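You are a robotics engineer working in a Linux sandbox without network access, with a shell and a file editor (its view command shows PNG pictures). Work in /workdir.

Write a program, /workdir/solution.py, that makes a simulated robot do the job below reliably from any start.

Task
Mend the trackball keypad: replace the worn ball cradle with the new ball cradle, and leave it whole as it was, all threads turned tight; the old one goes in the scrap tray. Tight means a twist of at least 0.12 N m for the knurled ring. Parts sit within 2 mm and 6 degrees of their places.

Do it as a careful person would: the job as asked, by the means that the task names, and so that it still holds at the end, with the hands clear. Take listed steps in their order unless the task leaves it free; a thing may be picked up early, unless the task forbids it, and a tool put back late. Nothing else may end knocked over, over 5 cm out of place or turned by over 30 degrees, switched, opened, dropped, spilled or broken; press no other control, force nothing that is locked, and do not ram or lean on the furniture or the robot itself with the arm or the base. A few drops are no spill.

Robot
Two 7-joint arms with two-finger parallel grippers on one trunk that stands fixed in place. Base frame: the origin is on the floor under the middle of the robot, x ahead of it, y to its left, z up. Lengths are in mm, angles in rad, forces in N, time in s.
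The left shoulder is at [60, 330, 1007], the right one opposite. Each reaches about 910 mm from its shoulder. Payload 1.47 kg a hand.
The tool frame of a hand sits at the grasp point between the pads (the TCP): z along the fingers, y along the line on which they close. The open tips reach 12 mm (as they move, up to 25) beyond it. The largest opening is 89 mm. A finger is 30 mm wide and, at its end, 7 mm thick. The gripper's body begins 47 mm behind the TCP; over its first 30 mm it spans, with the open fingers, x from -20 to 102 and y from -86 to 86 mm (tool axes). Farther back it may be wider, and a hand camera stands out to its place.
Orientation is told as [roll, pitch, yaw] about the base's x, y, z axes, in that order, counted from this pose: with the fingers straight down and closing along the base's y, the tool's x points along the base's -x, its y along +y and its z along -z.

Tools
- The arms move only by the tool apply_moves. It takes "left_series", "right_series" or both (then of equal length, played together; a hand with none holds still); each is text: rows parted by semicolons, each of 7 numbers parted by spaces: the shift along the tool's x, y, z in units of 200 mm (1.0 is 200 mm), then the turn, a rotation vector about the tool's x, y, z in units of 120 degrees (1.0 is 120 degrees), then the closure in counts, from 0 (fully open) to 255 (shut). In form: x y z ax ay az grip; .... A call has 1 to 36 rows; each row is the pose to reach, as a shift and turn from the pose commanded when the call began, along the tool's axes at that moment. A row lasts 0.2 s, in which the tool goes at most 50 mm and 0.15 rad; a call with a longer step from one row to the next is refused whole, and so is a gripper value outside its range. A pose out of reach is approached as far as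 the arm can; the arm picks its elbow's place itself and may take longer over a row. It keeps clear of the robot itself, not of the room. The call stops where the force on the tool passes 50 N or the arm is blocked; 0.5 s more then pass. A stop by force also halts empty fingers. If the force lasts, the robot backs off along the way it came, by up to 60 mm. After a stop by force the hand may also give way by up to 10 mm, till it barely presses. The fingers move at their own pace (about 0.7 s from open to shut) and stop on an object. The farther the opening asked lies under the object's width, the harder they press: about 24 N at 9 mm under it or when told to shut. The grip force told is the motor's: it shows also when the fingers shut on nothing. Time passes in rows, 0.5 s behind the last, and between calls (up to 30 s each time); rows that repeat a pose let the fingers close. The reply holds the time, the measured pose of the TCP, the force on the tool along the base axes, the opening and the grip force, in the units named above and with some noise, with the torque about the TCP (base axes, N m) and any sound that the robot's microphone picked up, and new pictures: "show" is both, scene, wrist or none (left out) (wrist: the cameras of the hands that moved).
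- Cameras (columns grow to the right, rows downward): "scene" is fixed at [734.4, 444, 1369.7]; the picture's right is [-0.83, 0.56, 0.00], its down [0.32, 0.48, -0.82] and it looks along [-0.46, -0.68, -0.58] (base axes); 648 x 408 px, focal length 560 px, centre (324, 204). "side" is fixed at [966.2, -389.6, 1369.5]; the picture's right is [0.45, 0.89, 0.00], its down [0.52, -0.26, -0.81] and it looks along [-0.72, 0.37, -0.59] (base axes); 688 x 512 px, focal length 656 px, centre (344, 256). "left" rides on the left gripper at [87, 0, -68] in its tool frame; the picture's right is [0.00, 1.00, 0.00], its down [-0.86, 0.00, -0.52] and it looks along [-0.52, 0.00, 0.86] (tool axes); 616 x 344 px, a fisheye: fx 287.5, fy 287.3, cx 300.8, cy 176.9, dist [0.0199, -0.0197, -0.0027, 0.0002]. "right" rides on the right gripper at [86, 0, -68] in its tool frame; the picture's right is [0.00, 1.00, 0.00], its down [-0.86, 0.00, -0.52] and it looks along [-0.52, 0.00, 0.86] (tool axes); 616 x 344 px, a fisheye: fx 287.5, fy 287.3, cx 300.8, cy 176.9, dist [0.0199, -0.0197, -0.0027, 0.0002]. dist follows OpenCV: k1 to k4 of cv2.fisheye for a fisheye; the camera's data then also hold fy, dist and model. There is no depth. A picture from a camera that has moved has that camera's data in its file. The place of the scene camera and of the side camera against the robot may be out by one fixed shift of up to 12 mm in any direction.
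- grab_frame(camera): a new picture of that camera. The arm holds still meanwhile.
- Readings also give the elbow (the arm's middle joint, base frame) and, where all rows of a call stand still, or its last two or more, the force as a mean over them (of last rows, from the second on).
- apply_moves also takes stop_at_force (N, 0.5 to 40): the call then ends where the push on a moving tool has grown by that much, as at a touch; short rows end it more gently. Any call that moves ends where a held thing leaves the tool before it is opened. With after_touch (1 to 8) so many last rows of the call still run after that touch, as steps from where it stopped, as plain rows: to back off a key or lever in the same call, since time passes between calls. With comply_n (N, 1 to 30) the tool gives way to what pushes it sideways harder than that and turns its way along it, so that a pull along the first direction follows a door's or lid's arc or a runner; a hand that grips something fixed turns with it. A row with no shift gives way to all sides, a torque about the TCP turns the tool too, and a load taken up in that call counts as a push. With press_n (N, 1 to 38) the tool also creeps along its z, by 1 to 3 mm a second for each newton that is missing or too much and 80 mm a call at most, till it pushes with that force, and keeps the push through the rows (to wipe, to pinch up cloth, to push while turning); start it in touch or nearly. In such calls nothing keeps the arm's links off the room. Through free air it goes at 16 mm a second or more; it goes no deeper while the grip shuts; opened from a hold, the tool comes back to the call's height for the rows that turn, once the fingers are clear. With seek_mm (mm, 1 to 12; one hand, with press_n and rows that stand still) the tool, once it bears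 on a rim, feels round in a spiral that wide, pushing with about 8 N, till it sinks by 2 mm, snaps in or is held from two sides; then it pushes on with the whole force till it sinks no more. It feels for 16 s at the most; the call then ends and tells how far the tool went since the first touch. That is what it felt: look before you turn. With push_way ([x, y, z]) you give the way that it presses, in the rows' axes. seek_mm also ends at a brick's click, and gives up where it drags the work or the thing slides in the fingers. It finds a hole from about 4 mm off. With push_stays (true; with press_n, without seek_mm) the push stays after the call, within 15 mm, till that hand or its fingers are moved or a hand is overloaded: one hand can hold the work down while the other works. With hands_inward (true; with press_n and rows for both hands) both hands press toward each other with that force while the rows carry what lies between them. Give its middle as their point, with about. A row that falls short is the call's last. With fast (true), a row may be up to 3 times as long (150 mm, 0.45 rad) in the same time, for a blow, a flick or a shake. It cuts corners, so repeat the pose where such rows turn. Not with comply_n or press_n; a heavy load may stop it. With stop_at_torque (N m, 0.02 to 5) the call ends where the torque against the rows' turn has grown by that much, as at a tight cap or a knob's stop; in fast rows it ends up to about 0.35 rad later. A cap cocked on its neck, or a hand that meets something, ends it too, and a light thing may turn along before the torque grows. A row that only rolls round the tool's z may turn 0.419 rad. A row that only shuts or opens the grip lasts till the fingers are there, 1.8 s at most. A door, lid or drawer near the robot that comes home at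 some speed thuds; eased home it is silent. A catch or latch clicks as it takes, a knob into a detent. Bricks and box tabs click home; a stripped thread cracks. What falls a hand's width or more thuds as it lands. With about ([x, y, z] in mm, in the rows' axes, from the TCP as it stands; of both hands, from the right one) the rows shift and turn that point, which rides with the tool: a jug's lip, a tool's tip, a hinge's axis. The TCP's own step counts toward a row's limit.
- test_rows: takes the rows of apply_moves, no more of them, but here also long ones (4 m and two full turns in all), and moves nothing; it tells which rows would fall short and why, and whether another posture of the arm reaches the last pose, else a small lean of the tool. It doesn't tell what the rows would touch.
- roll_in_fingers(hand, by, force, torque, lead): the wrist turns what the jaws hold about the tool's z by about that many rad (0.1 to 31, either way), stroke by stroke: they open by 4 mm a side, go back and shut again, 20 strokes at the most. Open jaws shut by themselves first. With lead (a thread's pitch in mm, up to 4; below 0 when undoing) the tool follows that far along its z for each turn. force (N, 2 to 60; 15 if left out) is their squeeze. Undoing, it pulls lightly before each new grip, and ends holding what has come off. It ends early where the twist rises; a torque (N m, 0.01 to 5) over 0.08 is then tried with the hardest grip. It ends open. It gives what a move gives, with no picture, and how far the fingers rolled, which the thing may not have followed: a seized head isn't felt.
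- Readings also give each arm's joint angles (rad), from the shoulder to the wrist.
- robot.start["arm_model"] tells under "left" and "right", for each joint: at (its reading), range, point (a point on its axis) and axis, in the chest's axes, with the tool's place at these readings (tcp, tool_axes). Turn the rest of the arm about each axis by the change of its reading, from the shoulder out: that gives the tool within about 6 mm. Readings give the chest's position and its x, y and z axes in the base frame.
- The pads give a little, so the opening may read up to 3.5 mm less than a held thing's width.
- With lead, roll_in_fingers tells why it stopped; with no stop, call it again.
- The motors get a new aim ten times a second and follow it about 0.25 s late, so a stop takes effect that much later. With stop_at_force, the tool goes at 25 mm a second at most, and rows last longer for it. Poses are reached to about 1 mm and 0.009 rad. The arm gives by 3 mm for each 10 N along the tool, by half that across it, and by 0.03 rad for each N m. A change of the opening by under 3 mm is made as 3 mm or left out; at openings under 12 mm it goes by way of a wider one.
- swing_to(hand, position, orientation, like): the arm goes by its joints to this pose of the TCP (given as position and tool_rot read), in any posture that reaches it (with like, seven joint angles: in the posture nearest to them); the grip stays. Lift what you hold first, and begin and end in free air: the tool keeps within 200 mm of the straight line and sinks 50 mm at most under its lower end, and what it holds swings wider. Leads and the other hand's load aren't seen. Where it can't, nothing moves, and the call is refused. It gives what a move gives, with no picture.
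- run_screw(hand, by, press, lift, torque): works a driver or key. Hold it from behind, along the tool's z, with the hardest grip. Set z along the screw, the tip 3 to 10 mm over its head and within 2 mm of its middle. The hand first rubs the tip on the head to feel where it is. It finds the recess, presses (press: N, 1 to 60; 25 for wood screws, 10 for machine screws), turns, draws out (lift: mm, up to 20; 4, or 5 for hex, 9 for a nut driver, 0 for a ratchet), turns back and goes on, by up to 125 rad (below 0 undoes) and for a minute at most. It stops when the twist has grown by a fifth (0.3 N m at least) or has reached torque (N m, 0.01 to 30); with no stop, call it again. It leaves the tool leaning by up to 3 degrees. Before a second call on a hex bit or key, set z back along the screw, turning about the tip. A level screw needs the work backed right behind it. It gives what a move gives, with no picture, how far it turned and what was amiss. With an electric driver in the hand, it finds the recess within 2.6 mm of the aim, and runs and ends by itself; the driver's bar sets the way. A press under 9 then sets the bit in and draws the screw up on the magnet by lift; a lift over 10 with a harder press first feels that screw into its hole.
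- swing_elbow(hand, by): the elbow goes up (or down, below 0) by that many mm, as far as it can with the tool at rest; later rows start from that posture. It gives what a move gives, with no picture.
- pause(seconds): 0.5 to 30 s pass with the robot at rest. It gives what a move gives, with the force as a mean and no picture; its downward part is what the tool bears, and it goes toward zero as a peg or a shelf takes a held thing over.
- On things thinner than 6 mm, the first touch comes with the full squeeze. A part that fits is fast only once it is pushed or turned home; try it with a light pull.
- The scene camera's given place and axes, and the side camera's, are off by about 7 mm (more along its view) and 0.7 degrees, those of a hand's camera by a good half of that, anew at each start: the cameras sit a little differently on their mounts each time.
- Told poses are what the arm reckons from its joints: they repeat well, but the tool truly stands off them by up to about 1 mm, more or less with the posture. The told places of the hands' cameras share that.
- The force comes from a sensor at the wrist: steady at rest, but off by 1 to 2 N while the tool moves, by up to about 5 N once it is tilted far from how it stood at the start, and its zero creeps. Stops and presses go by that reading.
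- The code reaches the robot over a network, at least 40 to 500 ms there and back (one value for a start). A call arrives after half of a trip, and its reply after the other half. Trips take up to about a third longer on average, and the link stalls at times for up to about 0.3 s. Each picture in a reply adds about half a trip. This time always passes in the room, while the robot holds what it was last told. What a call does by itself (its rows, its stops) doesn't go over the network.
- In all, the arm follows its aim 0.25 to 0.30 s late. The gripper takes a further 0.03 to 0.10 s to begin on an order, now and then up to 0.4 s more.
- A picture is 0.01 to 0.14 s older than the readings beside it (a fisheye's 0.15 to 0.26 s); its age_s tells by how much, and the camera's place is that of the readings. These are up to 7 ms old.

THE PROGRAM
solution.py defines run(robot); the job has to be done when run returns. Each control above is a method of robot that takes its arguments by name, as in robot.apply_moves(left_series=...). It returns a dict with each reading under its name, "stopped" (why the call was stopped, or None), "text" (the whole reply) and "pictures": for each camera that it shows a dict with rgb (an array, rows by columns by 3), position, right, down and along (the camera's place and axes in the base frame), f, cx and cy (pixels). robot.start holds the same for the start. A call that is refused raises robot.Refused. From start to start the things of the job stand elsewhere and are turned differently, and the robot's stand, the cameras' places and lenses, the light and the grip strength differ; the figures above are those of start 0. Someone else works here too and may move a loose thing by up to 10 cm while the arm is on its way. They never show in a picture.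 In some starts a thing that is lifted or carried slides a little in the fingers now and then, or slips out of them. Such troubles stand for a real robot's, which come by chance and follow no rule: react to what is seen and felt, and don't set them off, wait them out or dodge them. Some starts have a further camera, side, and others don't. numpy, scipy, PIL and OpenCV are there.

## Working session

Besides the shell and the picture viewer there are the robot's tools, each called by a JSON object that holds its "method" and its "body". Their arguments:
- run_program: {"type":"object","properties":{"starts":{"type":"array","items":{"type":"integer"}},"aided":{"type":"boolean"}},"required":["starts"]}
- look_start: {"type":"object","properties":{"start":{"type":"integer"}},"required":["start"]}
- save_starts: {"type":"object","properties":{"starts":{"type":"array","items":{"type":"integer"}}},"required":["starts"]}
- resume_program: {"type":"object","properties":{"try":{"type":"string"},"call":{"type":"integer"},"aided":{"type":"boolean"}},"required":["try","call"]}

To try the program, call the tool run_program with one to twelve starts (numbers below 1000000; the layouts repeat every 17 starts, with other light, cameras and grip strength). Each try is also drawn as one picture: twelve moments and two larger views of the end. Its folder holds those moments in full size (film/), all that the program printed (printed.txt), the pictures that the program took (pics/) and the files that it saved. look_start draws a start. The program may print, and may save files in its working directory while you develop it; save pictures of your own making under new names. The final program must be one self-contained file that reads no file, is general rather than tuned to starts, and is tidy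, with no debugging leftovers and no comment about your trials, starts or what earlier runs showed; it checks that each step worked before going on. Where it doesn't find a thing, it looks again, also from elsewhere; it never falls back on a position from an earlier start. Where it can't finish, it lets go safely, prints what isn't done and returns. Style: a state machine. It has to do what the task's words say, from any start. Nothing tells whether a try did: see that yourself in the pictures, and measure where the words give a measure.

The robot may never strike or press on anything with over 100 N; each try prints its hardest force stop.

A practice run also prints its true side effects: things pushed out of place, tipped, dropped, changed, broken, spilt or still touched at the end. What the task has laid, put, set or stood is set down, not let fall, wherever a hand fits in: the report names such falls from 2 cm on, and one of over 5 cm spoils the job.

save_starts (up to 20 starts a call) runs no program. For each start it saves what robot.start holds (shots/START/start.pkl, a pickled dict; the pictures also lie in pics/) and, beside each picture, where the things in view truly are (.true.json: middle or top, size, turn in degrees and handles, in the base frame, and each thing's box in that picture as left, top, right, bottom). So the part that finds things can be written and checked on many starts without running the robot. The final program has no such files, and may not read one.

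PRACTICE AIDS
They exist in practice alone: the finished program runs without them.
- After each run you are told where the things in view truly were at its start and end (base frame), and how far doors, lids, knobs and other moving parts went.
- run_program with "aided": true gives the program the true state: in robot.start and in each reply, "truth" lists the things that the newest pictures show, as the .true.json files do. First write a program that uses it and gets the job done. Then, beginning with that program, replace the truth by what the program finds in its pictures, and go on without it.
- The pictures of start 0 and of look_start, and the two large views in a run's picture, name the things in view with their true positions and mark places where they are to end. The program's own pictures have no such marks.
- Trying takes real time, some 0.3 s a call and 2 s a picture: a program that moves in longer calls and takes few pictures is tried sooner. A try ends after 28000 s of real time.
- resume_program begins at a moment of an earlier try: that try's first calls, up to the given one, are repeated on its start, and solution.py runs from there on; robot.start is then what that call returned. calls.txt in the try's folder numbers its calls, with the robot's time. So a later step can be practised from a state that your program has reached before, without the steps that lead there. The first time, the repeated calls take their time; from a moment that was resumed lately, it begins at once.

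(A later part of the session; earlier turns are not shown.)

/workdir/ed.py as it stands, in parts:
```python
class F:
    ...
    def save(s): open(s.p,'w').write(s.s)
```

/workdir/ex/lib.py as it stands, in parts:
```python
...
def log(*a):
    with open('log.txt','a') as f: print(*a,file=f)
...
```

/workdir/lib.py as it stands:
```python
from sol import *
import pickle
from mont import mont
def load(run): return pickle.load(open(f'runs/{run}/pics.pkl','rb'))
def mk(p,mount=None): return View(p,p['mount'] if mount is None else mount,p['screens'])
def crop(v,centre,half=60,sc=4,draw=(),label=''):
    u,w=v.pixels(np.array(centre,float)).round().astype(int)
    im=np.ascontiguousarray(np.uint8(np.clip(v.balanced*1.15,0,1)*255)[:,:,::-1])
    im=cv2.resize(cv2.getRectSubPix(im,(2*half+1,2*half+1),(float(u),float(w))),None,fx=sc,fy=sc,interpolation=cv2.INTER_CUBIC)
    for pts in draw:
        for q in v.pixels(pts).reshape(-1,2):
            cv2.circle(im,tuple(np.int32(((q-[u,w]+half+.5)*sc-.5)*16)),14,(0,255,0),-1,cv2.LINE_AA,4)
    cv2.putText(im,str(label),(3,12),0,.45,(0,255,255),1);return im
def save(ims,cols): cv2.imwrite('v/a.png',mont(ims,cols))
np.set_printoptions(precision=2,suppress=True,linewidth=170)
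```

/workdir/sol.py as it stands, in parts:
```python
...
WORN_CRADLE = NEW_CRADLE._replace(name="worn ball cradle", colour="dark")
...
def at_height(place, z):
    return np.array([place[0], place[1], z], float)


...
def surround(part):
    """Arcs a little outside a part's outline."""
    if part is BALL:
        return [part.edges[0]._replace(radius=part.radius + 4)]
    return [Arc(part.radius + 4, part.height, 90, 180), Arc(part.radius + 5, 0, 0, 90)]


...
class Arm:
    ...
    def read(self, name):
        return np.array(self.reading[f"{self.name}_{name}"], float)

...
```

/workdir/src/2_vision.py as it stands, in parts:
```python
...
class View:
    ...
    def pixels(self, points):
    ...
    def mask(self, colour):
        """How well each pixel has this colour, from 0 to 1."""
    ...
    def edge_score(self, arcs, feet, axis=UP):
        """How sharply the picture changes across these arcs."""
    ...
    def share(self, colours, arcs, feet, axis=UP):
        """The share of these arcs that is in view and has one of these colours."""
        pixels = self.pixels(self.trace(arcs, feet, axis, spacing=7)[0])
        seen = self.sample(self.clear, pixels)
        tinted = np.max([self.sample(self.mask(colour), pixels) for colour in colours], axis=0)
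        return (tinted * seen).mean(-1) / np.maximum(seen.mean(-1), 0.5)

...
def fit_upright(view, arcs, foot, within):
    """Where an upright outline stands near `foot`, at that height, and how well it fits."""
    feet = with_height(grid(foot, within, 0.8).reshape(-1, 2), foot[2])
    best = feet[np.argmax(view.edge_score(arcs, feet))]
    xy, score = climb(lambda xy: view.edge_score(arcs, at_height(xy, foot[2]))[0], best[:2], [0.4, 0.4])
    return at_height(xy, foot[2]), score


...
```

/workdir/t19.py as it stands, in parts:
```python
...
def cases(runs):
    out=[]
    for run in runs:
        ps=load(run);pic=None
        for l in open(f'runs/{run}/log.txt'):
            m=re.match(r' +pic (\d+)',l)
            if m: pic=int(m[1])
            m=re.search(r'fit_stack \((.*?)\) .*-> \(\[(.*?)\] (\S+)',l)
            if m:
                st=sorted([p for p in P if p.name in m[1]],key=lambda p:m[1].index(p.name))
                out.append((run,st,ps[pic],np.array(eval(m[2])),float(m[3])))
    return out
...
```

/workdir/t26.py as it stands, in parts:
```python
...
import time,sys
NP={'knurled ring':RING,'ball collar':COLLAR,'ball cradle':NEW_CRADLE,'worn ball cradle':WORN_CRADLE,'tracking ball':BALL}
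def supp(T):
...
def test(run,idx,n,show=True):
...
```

```bash
cd /workdir && python3 -c "
import json,glob
for f in glob.glob('shots/16/pics/*.true.json'):
    d=json.load(open(f))
    for x in (d if isinstance(d,list) else d['things']):
        if 'jug' in x['name']: print(x)
" | head -1; cat > t27.py <<'P'
from t26 import *
ims=[]
for run in ('020_start13','020_start16'):
    P=load(run); L=open(f'runs/{run}/log.txt').read().split('DROP worn')[1]
    import re
    i=int(re.search(r'pic (\d+)',L)[1]); T=P[i]['truth']; c=np.array(T['worn ball cradle'][0])
    test(run,range(i,i+3),'worn ball cradle')
    for k in (0,2):
        v=mk(P[i+k]); ims.append(crop(v,c,55,3,label=i+k))
        f,s=fit_upright(v,WORN_CRADLE.shown,at_height(c,822),4)
        print(s,v.edge_score(WORN_CRADLE.edges,f),v.share(['dark'],WORN_CRADLE.faces,f),v.share(['dark'],surround(WORN_CRADLE),f))
    m=v.mask('dark'); u,w=v.pixels(c).round().astype(int)
    ims.append(cv2.resize(cv2.cvtColor(np.uint8(cv2.getRectSubPix(m,(111,111),(float(u),float(w)))*255),cv2.COLOR_GRAY2BGR),None,fx=3,fy=3))
print(sorted({tuple((np.round(p['point']/20)*20).astype(int).tolist()) for p in P[i:] if p['point'][2]<950}))
j=[k for k in range(i,len(P)) if P[k]['point'][2]>960 and P[k]['point'][1]>150][0]
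ims.append(cv2.resize(np.ascontiguousarray(P[j]['rgb'][:,:,::-1]),(596,333))[:,263:]); print(P[j]['point'])
save(ims,4)
P
python3 t27.py
```

```text
{'name': 'water jug', 'centre': [550.0, 440.0, 884.0], 'size': [140.0, 95.0, 168.0], 'yaw': 90.0, 'tilt': 0, 'foot_top_z': [800.0, 968.0], 'handles': [[550.0, 504.0, 907.0]]}
start13 46 cradle | OK 1.15 (flip 1.16) err [-1.5  6.5  8.1] tilt 60/0 ; OK 1.33 (flip 1.33) err [-0.5  4.   3.9] tilt 55/0 ; 1.10@[575 -12 825] 2s
1.6733442538293841 [1.5] [0.82] [0.26]
1.5763654708883397 [1.45] [0.9] [0.71]
start16 30 cradle | OK 1.42 (flip 1.43) err [-1.7  3.2  0.1] tilt 25/0 ; OK 0.95 (flip 0.98) err [-6.9  2.5 21.4] tilt 93/0 ; 1.25@[473   0 862] 2s
1.6271062666761333 [1.58] [0.75] [0.45]
1.722862390408837 [1.57] [0.8] [0.57]
[(260, 460, 900), (260, 460, 920), (300, 40, 900), (300, 40, 920), (300, 60, 900), (300, 60, 920), (380, 260, 900), (380, 260, 920), (380, 460, 900), (380, 460, 920), (480, -480, 900), (480, -480, 920), (480, -80, 880), (480, -80, 900), (480, -80, 920), (480, -60, 900), (480, -60, 920), (500, 200, 900), (520, -540, 900), (520, -540, 920), (520, -300, 920), (520, -220, 900), (520, -200, 920), (520, -180, 900), (520, -180, 920), (520, -160, 900), (520, -160, 920), (520, -80, 900), (520, -80, 920), (520, -20, 900), (520, 0, 900), (520, 0, 920), (520, 220, 900), (520, 220, 920), (520, 260, 900), (520, 460, 920)]
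[ 410.2  250.8 1009.5]
```

View /workdir/v/a.png

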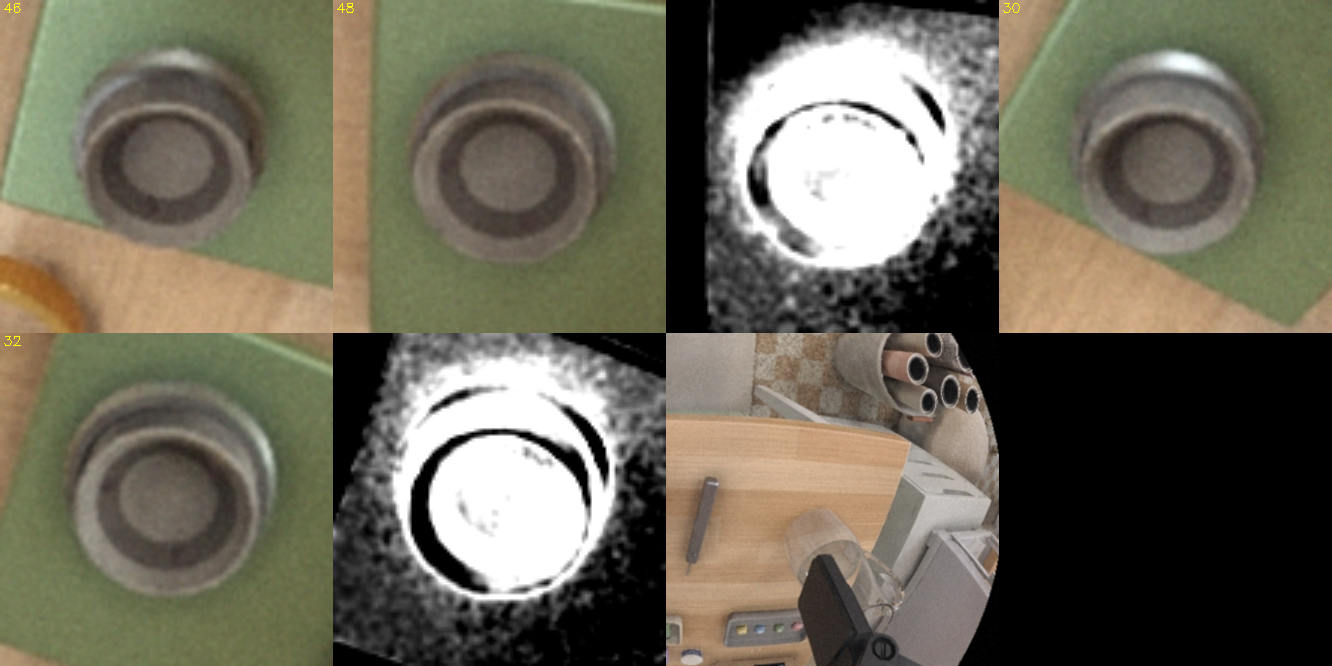

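```bash
cd /workdir && ls && wc -l src/*.py && cat build.sh
```

```text
__pycache__
build.sh
crop.py
ed.py
ev.sh
ex
geo.py
ins.py
lg.sh
lib.py
m0.npy
mont.py
pics
runs
shots
show.py
sol.py
solution.py
src
src_ctx3
src_old_ctx2
start0
summ.py
t1.py
t10.py
t11.py
t12.py
t13.py
t14.py
t15.py
t16.py
t17.py
t18.py
t19.py
t2.py
t20.py
t21.py
t22.py
t23.py
t24.py
t25.py
t26.py
t27.py
t3.py
t4.py
t5.py
t6.py
t7.py
t8.py
t9.py
v
  158 src/1_model.py
  313 src/2_vision.py
  236 src/3_arm.py
  767 src/4_job.py
   67 src/dev.py
 1541 total
#!/bin/bash
cd /workdir
cat src/1_model.py src/2_vision.py src/3_arm.py src/4_job.py > sol.py
if [ "$1" = final ]; then cp sol.py solution.py; else
(cat sol.py; echo "_DEVWRAP='find_part find_plate fit_stack calibrate bearing_angle free_spot choose_grip choose_rescue find_stray hold'.split()"; cat src/dev.py; [ -n "$1" ] && cat "$1") > solution.py; fi
python3 -m py_compile solution.py
```

```bash
cd /workdir && cat src/1_model.py
```

```text
"""Mend the trackball keypad: swap its worn ball cradle for the new one.

The knurled ring is unscrewed, ring, collar and ball are laid aside, the worn cradle goes to the
scrap tray, and the stack is rebuilt on the new cradle. Everything is found with the hand cameras,
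whose mounts are calibrated on the keypad itself. Lengths are in mm, angles in rad.
"""
from collections import namedtuple
from functools import cached_property
from itertools import product

import cv2
import numpy as np
from scipy.optimize import least_squares, minimize
from scipy.spatial.transform import Rotation

UP = np.array([0.0, 0.0, 1.0])


# ---------------------------------------------------------------------------------------------
# What the things look like
# ---------------------------------------------------------------------------------------------

# An arc of a circle round a part's axis (or of a ball's outline). It spans `start` to `stop`
# degrees on either side of the direction toward the camera.
Arc = namedtuple("Arc", "radius height start stop sphere", defaults=(0, 180, False))

# held: opening read while it is gripped. grip: height of the fingertips over its foot.
# seat: height of its foot over the bench when fitted. entry: how far over that it can first catch.
# edges: its outline when it lies free. shown: what stays visible of that on the keypad.
# faces: where it shows its colour.
Part = namedtuple("Part", "name colour radius height held grip seat entry edges shown faces")

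RING = Part(
    "knurled ring", "brass", 27.3, 14.2, held=54.3, grip=2.5, seat=22.3, entry=30.0,
    edges=(Arc(27.0, 0, 0, 70), Arc(26.6, 14.2), Arc(22.0, 14.0)),
    shown=(Arc(26.7, 0, 0, 70), Arc(26.6, 14.2, 0, 110), Arc(21.8, 14.2, 0, 70)),
    faces=(Arc(24.5, 14.2), Arc(27.0, 7, 0, 60)))
COLLAR = Part(
    "ball collar", "beige", 23.0, 24.6, held=42.3, grip=7.0, seat=26.0, entry=13.0,
    edges=(Arc(23.0, 0, 0, 70), Arc(21.0, 24.2, 90, 180), Arc(16.6, 24.8)),
    shown=(Arc(21.1, 24.2, 90, 180), Arc(16.65, 24.8, 0, 90), Arc(17.0, 18, 130, 180, sphere=True)),
    faces=(Arc(19.0, 24.6), Arc(21.3, 13, 0, 60)))
BALL = Part(
    "tracking ball", "red", 17.0, 34.0, held=33.9, grip=14.5, seat=27.0, entry=3.0,
    edges=(Arc(16.8, 17, sphere=True),),
    shown=(Arc(16.8, 17, 60, 180, sphere=True), Arc(16.1, 10.8, 0, 60)),
    faces=(Arc(13.0, 17, sphere=True), Arc(8.0, 17, sphere=True)))
NEW_CRADLE = Part(
    "new ball cradle", "white", 18.8, 15.8, held=37.2, grip=7.5, seat=22.0, entry=5.0,
    edges=(Arc(18.6, 0, 0, 70), Arc(18.8, 15.8)),
    shown=(Arc(18.8, 15.8),),
    faces=(Arc(16.0, 14), Arc(8.0, 10)))
WORN_CRADLE = NEW_CRADLE._replace(name="worn ball cradle", colour="dark")

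# How the parts look from below. The cradles and the ball show the same outline either way up.
UNDERSIDES = {
    RING: RING._replace(edges=(Arc(27.0, 0, 0, 70), Arc(26.6, 14.2), Arc(23.7, 14.2)),
                        faces=(Arc(25.3, 14.2), Arc(27.0, 7, 0, 60))),
    COLLAR: COLLAR._replace(edges=(Arc(21.0, 0.4, 0, 60), Arc(23.3, 24.6, 50, 180), Arc(19.4, 24.6)),
                            faces=(Arc(21.3, 24.6), Arc(21.3, 11, 0, 60)))}

BEARING_RADIUS, BEARING_HEIGHT = 13.0, 11.0     # the three ruby bearings in a cradle
RING_TIGHT = 18.0                               # height of the ring's foot when screwed home
THREAD_PITCH = 2.0
TIGHT_TWIST, AIM_TWIST = 0.16, 0.19             # N m: least accepted, and aimed at

# The threaded neck that carries the stack: its place on the keypad and its outline.
NECK_AT = np.array([60.0, -12.0])
NECK_RADIUS, NECK_TOP = 23.0, 26.0
NECK_FOOT = Arc(NECK_RADIUS, 18, 0, 80)
NECK_BARE = (NECK_FOOT, Arc(22.4, NECK_TOP, 100, 180), Arc(19.5, NECK_TOP), Arc(2.8, 22))

# A flat rectangular thing: half its length and width, the height of its rim and of its floor.
Plate = namedtuple("Plate", "name colour half rim floor")
KEYPAD = Plate("keypad", "green", (95.0, 50.0), 18.0, 18.0)
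SCRAP_TRAY = Plate("scrap tray", "red", (42.5, 37.5), 18.0, 4.0)
PARTS_DISH = Plate("parts dish", "blue", (42.5, 37.5), 18.0, 4.0)
TRAY_WALL = 5.5
KEYS = ((-92.0, 4.0), (-41.0, 41.0), 28.0)      # their span along and across the keypad, their top

BENCH_GUESS = 800.0                             # rough bench height; the true one is felt
WOOD = np.float32([0.63, 0.52, 0.40])           # pictures are balanced to give the bench this colour

# Hue (degrees), saturation and value in a balanced picture, each as (from, to).
COLOURS = {
    "red": ((-25, 19), (0.42, 2), (0.16, 2)),
    "green": ((47, 160), (0.12, 0.55), (0.12, 0.7)),
    "blue": ((180, 250), (0.12, 2), (0.2, 2)),
    "brass": ((22, 62), (0.52, 2), (0.12, 2)),
    "beige": ((15, 65), (0.08, 0.29), (0.36, 2)),
    "white": ((-999, 999), (-1, 0.24), (0.34, 2)),
    "dark": ((-999, 999), (-1, 0.3), (0.07, 0.42)),
    "wood": ((22, 41), (0.22, 0.50), (0.38, 0.9)),
}


class Trouble(Exception):
    """A step didn't work out; it may be tried again."""


def unit(vector):
    return vector / np.linalg.norm(vector, axis=-1, keepdims=True)


def gap(a, b):
    """Level distance between places."""
    return np.linalg.norm(np.asarray(a)[..., :2] - np.asarray(b)[..., :2], axis=-1)


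def at_height(place, z):
    return np.array([place[0], place[1], z], float)


def wrap(angle, period=2 * np.pi):
    return (angle + period / 2) % period - period / 2


def turned(xy, angle):
    c, s = np.cos(angle), np.sin(angle)
    return np.asarray(xy) @ np.array([[c, s], [-s, c]])


def grid(centre, half, step):
    """A square of level places round a centre, as rows (y) by columns (x) by 2."""
    span = np.arange(-round(half / step), round(half / step) + 1) * step
    return np.stack(np.meshgrid(centre[0] + span, centre[1] + span), -1)


def with_height(xy, z):
    return np.concatenate([xy, np.broadcast_to(z, xy.shape[:-1])[..., None]], -1)


def raised(arcs, by):
    return tuple(arc._replace(height=arc.height + by) for arc in arcs)


def surround(part):
    """Arcs a little outside a part's outline."""
    if part is BALL:
        return [part.edges[0]._replace(radius=part.radius + 4)]
    return [Arc(part.radius + 4, part.height, 90, 180), Arc(part.radius + 5, 0, 0, 90)]


def half_extent(part, axis):
    """How far a part reaches below its middle when its axis points this way."""
    if part is BALL:
        return part.radius
    return part.radius * np.hypot(*axis[:2]) + part.height / 2 * abs(axis[2])


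def stack_edges(stack, ring_height):
    """Outline of the neck with these parts on it, with heights over the bench."""
    if not stack:
        return NECK_BARE
    if RING in stack:
        return raised(RING.shown, ring_height) + raised(COLLAR.shown, COLLAR.seat)
    return (NECK_FOOT,) + raised(stack[-1].shown, stack[-1].seat)
```

```bash
cd /workdir && sed -n 1,420p src/2_vision.py
```

```text
# ---------------------------------------------------------------------------------------------
# Seeing
# ---------------------------------------------------------------------------------------------

class View:
    """A hand camera's picture. `mount` corrects the camera's told place (shift, then turn);
    `screens` are sets of points whose hulls hide the scene: the fingers and what they hold."""

    def __init__(self, picture, mount, screens=()):
        self.picture, self.screens, self.masks = picture, screens, {}
        self.remount(mount)

    def remount(self, mount):
        told = np.array([self.picture[axis] for axis in ("right", "down", "along")], float).T
        self.axes = told @ Rotation.from_rotvec(mount[3:]).as_matrix()
        self.eye = np.array(self.picture["position"], float) + told @ mount[:3]

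    def pixels(self, points):
        lens = self.picture
        ray = (points - self.eye) @ self.axes
        off_axis = np.hypot(ray[..., 0], ray[..., 1]) + 1e-9
        angle = np.arctan2(off_axis, ray[..., 2])
        bent = np.polyval([*lens["dist"][::-1], 1.0], np.minimum(angle, 1.3) ** 2) * angle / off_axis
        return np.stack([lens["cx"] + lens["f"] * bent * ray[..., 0],
                         lens["cy"] + lens["fy"] * bent * ray[..., 1]], -1)

    @staticmethod
    def sample(image, pixels, mode=cv2.INTER_LINEAR):
        return cv2.remap(image, pixels.astype(np.float32), None, mode)

    @cached_property
    def balanced(self):
        """The picture with light and colour cast taken out, judged by the bench's wood."""
        rgb = np.asarray(self.picture["rgb"], np.float32) / 255
        hue, saturation, value = cv2.split(cv2.cvtColor(rgb, cv2.COLOR_RGB2HSV))
        wood = (hue > 10) & (hue < 55) & (saturation > 0.22) & (saturation < 0.6) & (value > 0.25)
        if wood.sum() < 2000:
            return rgb
        return rgb * (WOOD / np.median(rgb[wood], axis=0))

    @cached_property
    def hsv(self):
        hue, saturation, value = cv2.split(
            cv2.cvtColor(cv2.GaussianBlur(self.balanced, (0, 0), 0.8), cv2.COLOR_RGB2HSV))
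        return np.where(hue > 300, hue - 360, hue), saturation, value

    @cached_property
    def slopes(self):
        lab = cv2.cvtColor(np.clip(self.balanced * 0.8, 0, 1), cv2.COLOR_RGB2Lab)
        lab = cv2.GaussianBlur(lab, (0, 0), 0.7)
        return cv2.Sobel(lab, -1, 1, 0) / 8, cv2.Sobel(lab, -1, 0, 1) / 8

    @cached_property
    def clear(self):
        """1 where the picture shows the scene, 0 on the hand and beyond the lens's circle."""
        rows, columns = np.indices(self.balanced.shape[:2])
        lens = self.picture
        clear = np.uint8(np.hypot(columns - lens["cx"], rows - lens["cy"]) < 1.04 * lens["f"])
        for screen in self.screens:
            cv2.fillConvexPoly(clear, cv2.convexHull(np.int32(self.pixels(screen))), 0)
        return np.float32(clear)

    def mask(self, colour):
        """How well each pixel has this colour, from 0 to 1."""
        if colour not in self.masks:
            mask = 1.0
            for channel, (low, high), soft in zip(self.hsv, COLOURS[colour], (6, 0.06, 0.06)):
                mask = mask * np.clip(np.minimum(channel - low, high - channel) / soft + 0.5, 0, 1)
            self.masks[colour] = np.float32(mask)
        return self.masks[colour]

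    def trace(self, arcs, feet, axis=UP, spacing=2.5):
        """Points and tangents of arcs, one row for each place of the part's foot (and axis)."""
        feet, axis = np.reshape(feet, (-1, 1, 3)), np.reshape(axis, (-1, 1, 3))
        toward = self.eye - feet
        near = unit(toward - np.sum(toward * axis, -1, keepdims=True) * axis)
        side = np.cross(axis, near)
        points, tangents = [], []
        for arc in arcs:
            span = np.radians(arc.stop - arc.start)
            count = round(max(arc.radius, 8) * span / spacing) + 1
            angles = np.radians(arc.start) + span * (np.arange(count) + 0.5) / count
            angles = np.r_[-angles, angles][:, None]
            centre, first, radius = feet + arc.height * axis, near, arc.radius
            if arc.sphere:
                sight = self.eye - centre
                share = radius / np.linalg.norm(sight, axis=-1, keepdims=True)
                centre, first = centre + sight * share ** 2, np.cross(side, unit(sight))
                radius = radius * np.sqrt(1 - share ** 2)
            points.append(centre + radius * (first * np.cos(angles) + side * np.sin(angles)))
            tangents.append(side * np.cos(angles) - first * np.sin(angles))
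        return np.concatenate(points, 1), np.concatenate(tangents, 1)

    def edge_score(self, arcs, feet, axis=UP):
        """How sharply the picture changes across these arcs."""
        points, tangents = self.trace(arcs, feet, axis)
        pixels = self.pixels(points)
        along = unit(self.pixels(points + 0.1 * tangents) - pixels)
        right, down = (self.sample(slope, pixels, cv2.INTER_CUBIC) for slope in self.slopes)
        across = np.linalg.norm(right * along[..., 1:] - down * along[..., :1], axis=-1)
        return np.sqrt(across / (1 + across / 12)).mean(-1)

    def share(self, colours, arcs, feet, axis=UP):
        """The share of these arcs that is in view and has one of these colours."""
        pixels = self.pixels(self.trace(arcs, feet, axis, spacing=7)[0])
        seen = self.sample(self.clear, pixels)
        tinted = np.max([self.sample(self.mask(colour), pixels) for colour in colours], axis=0)
        return (tinted * seen).mean(-1) / np.maximum(seen.mean(-1), 0.5)

    def likeness(self, part, feet):
        """How well a part's colour fills its faces and gives way to the ground round it, up to 1."""
        grounds = [colour for colour in ("wood", "green", "blue", "red") if colour != part.colour]
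        return self.share([part.colour], part.faces, feet) * self.share(grounds, surround(part), feet)

    def blob_score(self, part, middles):
        """How well a patch of a part's colour and size shows round these places, up to 1."""
        inside = [Arc(share * part.radius, 0, sphere=True) for share in (0.4, 0.85)]
        outside = [Arc(np.hypot(part.radius, part.height / 2 * (part is not BALL)) + 4, 0, sphere=True)]
        return self.share([part.colour], inside, middles) * (1 - self.share([part.colour], outside, middles)) ** 2

    def pose_score(self, part, middles, axes, edge_weight):
        """How well a part in these poses matches in colour and, so weighted, in outline."""
        scores, facing = np.zeros(len(middles)), np.sum((self.eye - middles) * axes, -1) > 0
        for looks, rows, sign in ((part, facing, 1), (UNDERSIDES.get(part, part), ~facing, -1)):
            if rows.any():
                axis = sign * axes[rows]
                feet = middles[rows] - axis * part.height / 2
                tint = self.share([part.colour], looks.faces, feet, axis)
                spill = self.share([part.colour], surround(part), feet, axis)
                scores[rows] = tint * (1 - 0.7 * spill)
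                if edge_weight:
                    scores[rows] *= self.edge_score(looks.edges, feet, axis) ** edge_weight
        return scores

    def shows_neck(self, neck):
        """Whether something round stands on the keypad's green at this place."""
        outside, inside = (self.share([KEYPAD.colour], [arc], neck)[0] for arc in
                           (Arc(NECK_RADIUS + 8, KEYPAD.rim, 0, 80), Arc(NECK_RADIUS - 4, NECK_TOP, 0, 80)))
        return outside - inside > 0.7


def climb(score, start, steps):
    """The nearest top of a score, and its value there."""
    simplex = np.vstack([start, start + np.diag(steps)])
    result = minimize(lambda x: -score(x), start, method="Nelder-Mead",
                      options={"initial_simplex": simplex, "xatol": 0.02, "fatol": 1e-3})
    return result.x, -result.fun


def fit_upright(view, arcs, foot, within):
    """Where an upright outline stands near `foot`, at that height, and how well it fits."""
    feet = with_height(grid(foot, within, 0.8).reshape(-1, 2), foot[2])
    best = feet[np.argmax(view.edge_score(arcs, feet))]
    xy, score = climb(lambda xy: view.edge_score(arcs, at_height(xy, foot[2]))[0], best[:2], [0.4, 0.4])
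    return at_height(xy, foot[2]), score


def fit_stack(view, stack, neck):
    """The neck's axis near `neck`, the height of the ring if it is on it, and how well they fit."""
    heights = np.arange(RING_TIGHT, RING.seat + 1, 0.5) if RING in stack else [RING_TIGHT]
    fits = [(*fit_upright(view, stack_edges(stack, height), neck, 10), height) for height in heights]
    neck, sharpness, height = max(fits, key=lambda fit: fit[1])
    return neck, height, sharpness


def find_part(view, part, centre, within, support):
    """The foot of a loose part round `centre`, or None. `support` gives the height it rests at."""
    places = grid(centre, within, 4.0).reshape(-1, 2)
    feet = with_height(places, support(places))
    tinted = cv2.dilate(view.mask(part.colour) * view.clear, np.ones((9, 9), np.uint8))
    on_top = view.pixels(view.trace(part.faces[:1], feet, spacing=30)[0])
    feet = feet[view.sample(tinted, on_top).mean(-1) > 0.6]
    if not len(feet):
        return None
    scores, best, found = view.likeness(part, feet), 0.92, None
    for _ in range(5):
        index = np.argmax(scores)
        if scores[index] < 0.25:
            break
        foot, sharpness = fit_upright(view, part.edges, feet[index], 5)
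        tint = view.likeness(part, foot)[0]
        if tint > 0.55 and sharpness > 1.3 and tint * sharpness > best:
            best, found = tint * sharpness, foot
        scores[gap(feet, feet[index]) < part.radius] = 0
    return found


def blobs(views, part, centre, within, support, count):
    """The likeliest middles of a part that lies anyhow round `centre`."""
    places = grid(centre, within, 5.0).reshape(-1, 2)
    heights = np.arange(0, 50, 5) if len(views) > 1 else [2]
    middles = np.stack([with_height(places, support(places) + part.height / 2 + height) for height in heights])
    scores = np.array([np.mean([view.blob_score(part, layer) for view in views], axis=0) for layer in middles])
    for _ in range(count):
        best = np.unravel_index(np.argmax(scores), scores.shape)
        if scores[best] > 0.15:
            yield middles[best]
        scores[gap(middles, middles[best]) < 1.3 * part.radius] = 0


def fit_pose(views, part, middle):
    """The score, middle and axis of a part near `middle`, by a swarm of poses that closes in."""
    random = np.random.default_rng(0)
    middles, axes = middle + random.normal(size=(5000, 3)) * [4, 4, 7], unit(random.normal(size=(5000, 3)))
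    for spread, edge_weight in ((2.5, 0), (1.8, 0), (1.2, 1), (0.8, 2), (0.5, 2), (0.3, 2), (0.15, 2), (0, 2)):
        scores = np.mean([view.pose_score(part, middles, axes, edge_weight) for view in views], axis=0)
        best = np.argsort(-scores)[:40]
        found = scores[best[0]], middles[best[0]], axes[best[0]]
        middles, axes = np.tile(middles[best], (24, 1)), np.tile(axes[best], (24, 1))
        middles[40:] += spread * random.normal(size=middles[40:].shape)
        axes[40:] = unit(axes[40:] + 0.06 * spread * random.normal(size=axes[40:].shape))
        axes[-240:] *= -1
    return found


def find_stray(views, part, centre, within, support):
    """The middle and the axis of a part that lies anyhow round `centre`, or None."""
    fits = [fit_pose(views, part, middle) for middle in blobs(views, part, centre, within, support, 6)]
    score, middle, axis = max(fits, key=lambda fit: fit[0], default=(0, None, None))
    if score < 1.95:
        return None
    if part is BALL:
        return middle, UP
    if part not in UNDERSIDES:
        axis = axis * np.sign(axis[2])
    if part is NEW_CRADLE:
        if all(bearing_angle(view, middle - axis * part.height / 2, axis) is None for view in views):
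            axis = -axis
    return middle, axis


def bearing_angle(view, foot, axis=UP):
    """Direction of one of the new cradle's three bearings, or None if they don't show."""
    angles = np.linspace(0, 2 * np.pi, 120, endpoint=False)
    first = unit(np.cross([0, 1, 0], axis))
    circle = np.outer(np.cos(angles), first) + np.outer(np.sin(angles), np.cross(axis, first))
    rings = foot + BEARING_HEIGHT * axis + (BEARING_RADIUS + np.arange(-3, 3.1))[:, None, None] * circle
    rgb = view.sample(view.balanced, view.pixels(rings))
    redness = ((rgb[..., 0] - rgb[..., 1]) / (rgb[..., 0] + rgb[..., 1] + 1e-6)).max(0)
    redness = np.where(redness > 0.15, redness, 0)
    if not redness.any():
        return None
    return np.angle(redness @ np.exp(3j * angles)) / 3


def plate_regions(plate, xy):
    """In a plate's own axes: where it has its colour, where not, its whole, and a band round it."""
    beyond = np.max(np.abs(xy) - plate.half, axis=-1)
    whole, band = beyond < 0, (beyond > 3) & (beyond < 18)
    if plate is not KEYPAD:
        return whole, band, whole, band
    return whole & ~on_keys(xy) & (gap(xy, NECK_AT) > 30), band | on_keys(xy), whole, band


def on_keys(xy):
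    (x0, x1), (y0, y1), _ = KEYS
    return (xy[..., 0] > x0) & (xy[..., 0] < x1) & (xy[..., 1] > y0) & (xy[..., 1] < y1)


def match_plate(view, plate, centre, within, step, yaws, bench):
    """Best place (x, y, yaw) of a plate within a square, and its score from 0 to 1."""
    size = np.hypot(*plate.half) + 20
    places = grid(centre, within + size, step)
    pixels = view.pixels(with_height(places, bench + plate.rim / 2))
    seen = view.sample(view.clear, pixels)
    tinted, wooden = (view.sample(view.mask(colour), pixels) * seen for colour in (plate.colour, "wood"))
    best = (None, 0.0)
    for yaw in yaws:
        shares, regions = [], np.float32(plate_regions(plate, turned(grid((0, 0), size, step), -yaw)))
        for image, region in zip((tinted, tinted, wooden, wooden), regions):
            area = np.maximum(cv2.matchTemplate(seen, region, cv2.TM_CCORR), 0.5 * region.sum())
            shares.append(cv2.matchTemplate(image, region, cv2.TM_CCORR) / area)
        scores = (shares[0] - shares[1]) * np.minimum(1.2 - 1.5 * shares[2], 1) * np.minimum(shares[3] / 0.6, 1)
        row, column = np.unravel_index(np.argmax(scores), scores.shape)
        if scores[row, column] > best[1]:
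            margin = round(size / step)
            best = (np.r_[places[row + margin, column + margin], yaw], scores[row, column])
    return best


def find_plate(view, plate, centre, within, bench):
    """Place (x, y, yaw) of a plate round `centre`, or None."""
    yaws = np.radians(np.arange(0, 360 if plate is KEYPAD else 180, 6))
    place, score = match_plate(view, plate, centre, within, 5.0, yaws, bench)
    if score < 0.4:
        return None
    place, score = match_plate(view, plate, place, 9, 1.5, place[2] + np.radians(np.arange(-6, 7)), bench)
    return place if score > 0.45 else None


def calibrate(views, arcs, foot):
    """The camera's mount, from views of one upright outline that stands near `foot`.
    Returns it with the outline's place and the greatest misfit of a view (pixels)."""
    mount, height = np.zeros(6), UP * np.mean([arc.height for arc in arcs])
    spread = np.r_[5.0, 5.0, 8.0, [0.008] * 3]
    for within in (22, 8, 3, 2):
        marks = []
        for view in views:
            view.remount(mount)
            marks.append(view.pixels(fit_upright(view, arcs, foot, within)[0] + height))

        def misfit(x):
            errors = []
            for view, mark in zip(views, marks):
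                view.remount(x[:6])
                errors.extend(view.pixels(at_height(x[6:], foot[2]) + height) - mark)
            return np.r_[errors, 0.3 * x[:6] / spread]

        result = least_squares(misfit, np.r_[mount, foot[:2]], x_scale=np.r_[spread, 5, 5], loss="soft_l1")
        mount, foot = result.x[:6], at_height(result.x[6:], foot[2])
    return mount, foot, np.abs(result.fun[:-6]).max()
```

```bash
cd /workdir && cat src/3_arm.py
```

```text
# ---------------------------------------------------------------------------------------------
# Moving
# ---------------------------------------------------------------------------------------------

STRAIGHT_DOWN = np.diag([-1.0, 1.0, -1.0])
TIPS = 23.0                 # poses are those of the point between the fingertips, so far past the TCP
TIP_REACH = ([0, 20, 34, 42, 48, 55, 60, 70, 89], [24.4, 25.2, 24.8, 24, 23, 22.1, 21.1, 18.9, 12.3])
FULL_OPENING = 89.0
PAD = 15.0                  # half a finger's width
WRIST_BEHIND, WRIST_ASIDE, WRIST_REACH = 270.0, 76.0, 638.0
GIVE = 0.15                 # mm that the hand gives for each newton across it
LEANS = np.radians([0, 3, 6, 9, 12, 15])
SWING = (0.25, 1.55)        # how far the hand may turn inward from the line shoulder - hand
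ELBOW_UP = [-0.45, -0.6, 0.0, 2.1, 0.0, 1.6, -2.85]     # joints of a parked arm, from which all of SWING is free
FEEL = 0.7                  # mm a row where a touch is expected
MAX_ROWS = 36


def attitude(yaw, lean=0.0):
    """Tool axes with the fingers down, leaning outward about the line on which they close."""
    return Rotation.from_euler("yz", [-lean, yaw]).as_matrix() @ STRAIGHT_DOWN


def turn_between(first, second):
    """The rotation vector from one set of axes to another, in the first one's terms."""
    return Rotation.from_matrix(first.T @ second).as_rotvec()


def tip_excess(width):
    """How far the fingertips reach past the TIPS point at this opening."""
    return np.interp(width, *TIP_REACH) - TIPS


def hand_underside(part):
    """Points, in the tool's axes, of the fingers as they close on a part and of the gripper's body."""
    fingers = [(x, side * (part.radius + y), z) for x in np.linspace(-PAD - 1, PAD + 1, 5) for side in (-1, 1)
               for y, z in ((1, 1), (8, 1), (15, 1), (26, -18))]
    return np.array(fingers + list(product((-22, 40, 104), range(-90, 91, 15), [-66])))


class Arm:
    """One arm with its gripper and its camera."""

    def __init__(self, robot, name):
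        self.robot, self.name, self.reading = robot, name, robot.start
        self.side = 1 if name == "left" else -1
        self.shoulder = np.add(robot.start["chest position"], robot.start["arm_model"][name]["point"][0])
        self.aim, self.aim_axes = self.point, self.axes     # the commanded pose, which rows start from
        self.opening = self.width
        self.mount, self.calibrated = np.zeros(6), False
        self.part = self.foot_in_hand = self.axis_in_hand = None

    # Readings

    def read(self, name):
        return np.array(self.reading[f"{self.name}_{name}"], float)

    @property
    def axes(self):
        return Rotation.from_euler("xyz", self.read("tool_rot")).as_matrix() @ STRAIGHT_DOWN

    @property
    def point(self):
        return self.read("position") + TIPS * self.axes[:, 2]

    @property
    def width(self):
        return float(self.read("gripper_width"))

    @property
    def force(self):
        return self.read("contact_force")

    @property
    def twist(self):
        return self.read("wrist_torque")[2]

    @property
    def foot(self):
        """Where the foot of the held part is."""
        return self.point + self.axes @ self.foot_in_hand

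    def hang(self, axes):
        """From the hand, so turned, to the lowest level of the held part and the fingers, under the part."""
        axis = axes @ self.axis_in_hand
        middle = axes @ self.foot_in_hand + axis * self.part.height / 2
        return at_height(middle, min(middle[2] - half_extent(self.part, axis), -PAD * abs(axes[2, 0])))

    def miss(self, pose):
        """How far the hand is from a pose, with a turn of 0.01 rad counted as a millimetre."""
        return np.linalg.norm(np.r_[self.point - pose[0], 100 * turn_between(pose[1], self.axes)])

    # Reach

    def yaw_at(self, place, swing=SWING[0]):
        return np.arctan2(*(np.asarray(place)[:2] - self.shoulder[:2])[::-1]) + self.side * swing

    def reaches(self, points, axes):
        wrist = points - WRIST_BEHIND * axes[:, 2] - self.shoulder
        along = wrist @ axes[:, 2]
        aside = np.sqrt(np.sum(wrist ** 2, axis=-1) - along ** 2) - WRIST_ASIDE
        return np.hypot(along, aside) <= WRIST_REACH

    def lean_for(self, *poses):
        """The least lean with which the hand gets to all these (point, yaw), or None."""
        for lean in LEANS:
            if all(self.reaches(point, attitude(yaw, lean)) for point, yaw in poses):
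                return lean
        return None

    # Motion

    def move(self, points, axes=None, step=40.0, turn_step=0.13, settle=0, show=False, **stops):
        """Go through points while turning to these axes. Returns whether one of the stops ended
        the way. Raises Trouble if the hand is hindered otherwise, or loses what it holds."""
        corners, first_axes = np.vstack([self.aim, points]), self.aim_axes
        way = np.r_[0, np.cumsum(np.linalg.norm(np.diff(corners, axis=0), axis=1) + 1e-6)]
        turn = turn_between(first_axes, first_axes if axes is None else axes)

        def pose_at(share):
            return (np.array([np.interp(share * way[-1], way, line) for line in corners.T]),
                    first_axes @ Rotation.from_rotvec(share * turn).as_matrix())

        count = int(np.ceil(max(way[-1] / step, np.linalg.norm(turn) / turn_step)))
        poses = [pose_at(min(row / count, 1)) for row in range(1, count + settle + 1)]
        stopped = False
        while poses and not stopped:
            stopped = self.play(poses[:MAX_ROWS], show and len(poses) <= MAX_ROWS, stops)
            poses = poses[MAX_ROWS:]
        if stopped:
            self.aim, self.aim_axes = min(map(pose_at, np.linspace(0, 1, 10 * count + 1)), key=self.miss)
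        astray = self.miss((self.aim, self.aim_axes)) > 8
        lost = self.part and (self.width < self.part.held - 5 or "left the tool" in str(self.reading["stopped"]))
        if astray or lost or (way[-1] > 25 and not stopped):
            self.adopt_reading(1.0 if astray or lost else 0.2)
        if lost:
            name, self.part = self.part.name, None
            raise Trouble(f"the {name} slipped out of the fingers")
        if astray or (stopped and not stops):
            raise Trouble(f"the {self.name} hand didn't get to its aim")
        return stopped

    def play(self, poses, show, stops):
        """One call of rows. Returns whether it was stopped."""
        closure = round(255 * np.clip(1 - self.opening / FULL_OPENING, 0, 1))
        origin, rows = self.aim - TIPS * self.aim_axes[:, 2], []
        for point, axes in poses:
            shift = (point - TIPS * axes[:, 2] - origin) @ self.aim_axes / 200
            turn = turn_between(self.aim_axes, axes) / np.radians(120)
            rows.append(" ".join(f"{value:.5f}" for value in (*shift, *turn)) + f" {closure}")
        self.reading = self.robot.apply_moves(
            **{f"{self.name}_series": ";".join(rows)}, show="wrist" if show else "none", **stops)
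        self.aim, self.aim_axes = poses[-1]
        return bool(self.reading["stopped"])

    def adopt_reading(self, share):
        """The commanded pose is only known through the readings: draw it toward them."""
        turn = share * turn_between(self.aim_axes, self.axes)
        self.aim = self.aim + share * (self.point - self.aim)
        self.aim_axes = self.aim_axes @ Rotation.from_rotvec(turn).as_matrix()

    def unwind(self):
        """Bring a parked arm's joints into the posture that keeps them off their ends."""
        if np.abs(self.read("joint angles") - ELBOW_UP).max() > 0.4:
            self.reading = self.robot.swing_to(hand=self.name, position=self.read("position").tolist(),
                                               orientation=self.read("tool_rot").tolist(), like=ELBOW_UP)
            self.adopt_reading(1.0)

    def feel(self, by, force=2.0):
        """Creep up or down. Returns whether the hand met something."""
        return self.move(self.aim + by * UP, step=FEEL, stop_at_force=force)

    def set_opening(self, width):
        self.opening = min(width, FULL_OPENING)
        self.move(self.aim, settle=1)

    def squeeze(self, part, leeway=2.5):
        self.set_opening(part.held - 10)
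        if not -2.5 < self.width - part.held < leeway:
            raise Trouble(f"the fingers didn't find the {part.name}")

    def hold(self, part, foot, axis=UP):
        """Note that the shut fingers hold this part, which they have centred between them."""
        self.part, self.axis_in_hand = part, unit(axis @ self.axes * [1, 0, 1])
        middle = (foot + axis * part.height / 2 - self.point) @ self.axes * [1, 0, 1]
        self.foot_in_hand = middle - self.axis_in_hand * part.height / 2

    def release(self):
        self.part = None
        self.set_opening(self.width + 10)

    # Pictures

    def look(self, points=None, axes=None, step=40.0):
        self.move(self.aim if points is None else points, axes, step, settle=2, show=True)
        return self.view(self.reading["pictures"][self.name])

    def view(self, picture):
        half, reach = self.width / 2, tip_excess(self.width) + 3
        finger = [(x, y, z) for x in (-18, 18) for y, z in
                  ((half - 3, reach), (half + 11, reach), (half - 3, -40), (half + 32, -36), (95, -75), (0, -95))]
        screens = [self.point + (np.array(finger) * [1, side, 1]) @ self.axes.T for side in (1, -1)]
        view = View(picture, self.mount, screens)
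        if self.part:
            hull = [Arc(self.part.radius + 4, height) for height in (0, self.part.height)]
            screens.append(view.trace(hull, self.foot, self.axes @ self.axis_in_hand)[0][0])
        return view

    def sight_in_hand(self, view):
        """Measure how the held part sits, as this camera sees it. Returns whether it is as it was taken."""
        part, axes, point = self.part, self.axes, self.point
        middle = self.foot_in_hand + self.axis_in_hand * part.height / 2
        tilts = part is not BALL

        def placed(shifts, pitch):
            axis = Rotation.from_rotvec([0, np.radians(pitch * tilts), 0]).apply(self.axis_in_hand)
            return middle + shifts - axis * part.height / 2, axis

        def score(shifts, pitch):
            feet, axis = placed(shifts, pitch)
            return view.edge_score(part.edges, point + feet @ axes.T, axes @ axis)

        in_pads = grid((0, 0), 10, 1.0).reshape(-1, 2)
        shifts = np.vstack([np.insert(in_pads, 1, across, axis=1) for across in (-1, 0, 1)])
        pitches = np.arange(-25.0, 26, 5) if tilts else [0.0]
        scores = [score(shifts, pitch) * (1 - 0.005 * abs(pitch) - 0.01 * np.linalg.norm(shifts, axis=1))
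                  for pitch in pitches]
        row, column = np.unravel_index(np.argmax(scores), np.shape(scores))
        free, _ = climb(lambda x: score(x[:3], x[3])[0], np.r_[shifts[column], pitches[row]], [0.5, 0.5, 0.5, 1.5])
        # If it hasn't slid, its height in the hand is known, and the rest can be had more exactly.
        level, _ = climb(lambda xy: score(np.r_[xy, 0], 0)[0], np.array([free[0] + free[2], free[1]]), [0.3, 0.3])
        steady = abs(level[0]) < 1.5 and np.linalg.norm(free[:3]) < 3.0 and abs(free[3] * tilts) < 4.5
        self.foot_in_hand, self.axis_in_hand = placed(np.r_[level, 0], 0) if steady else placed(free[:3], free[3])
        return steady
```

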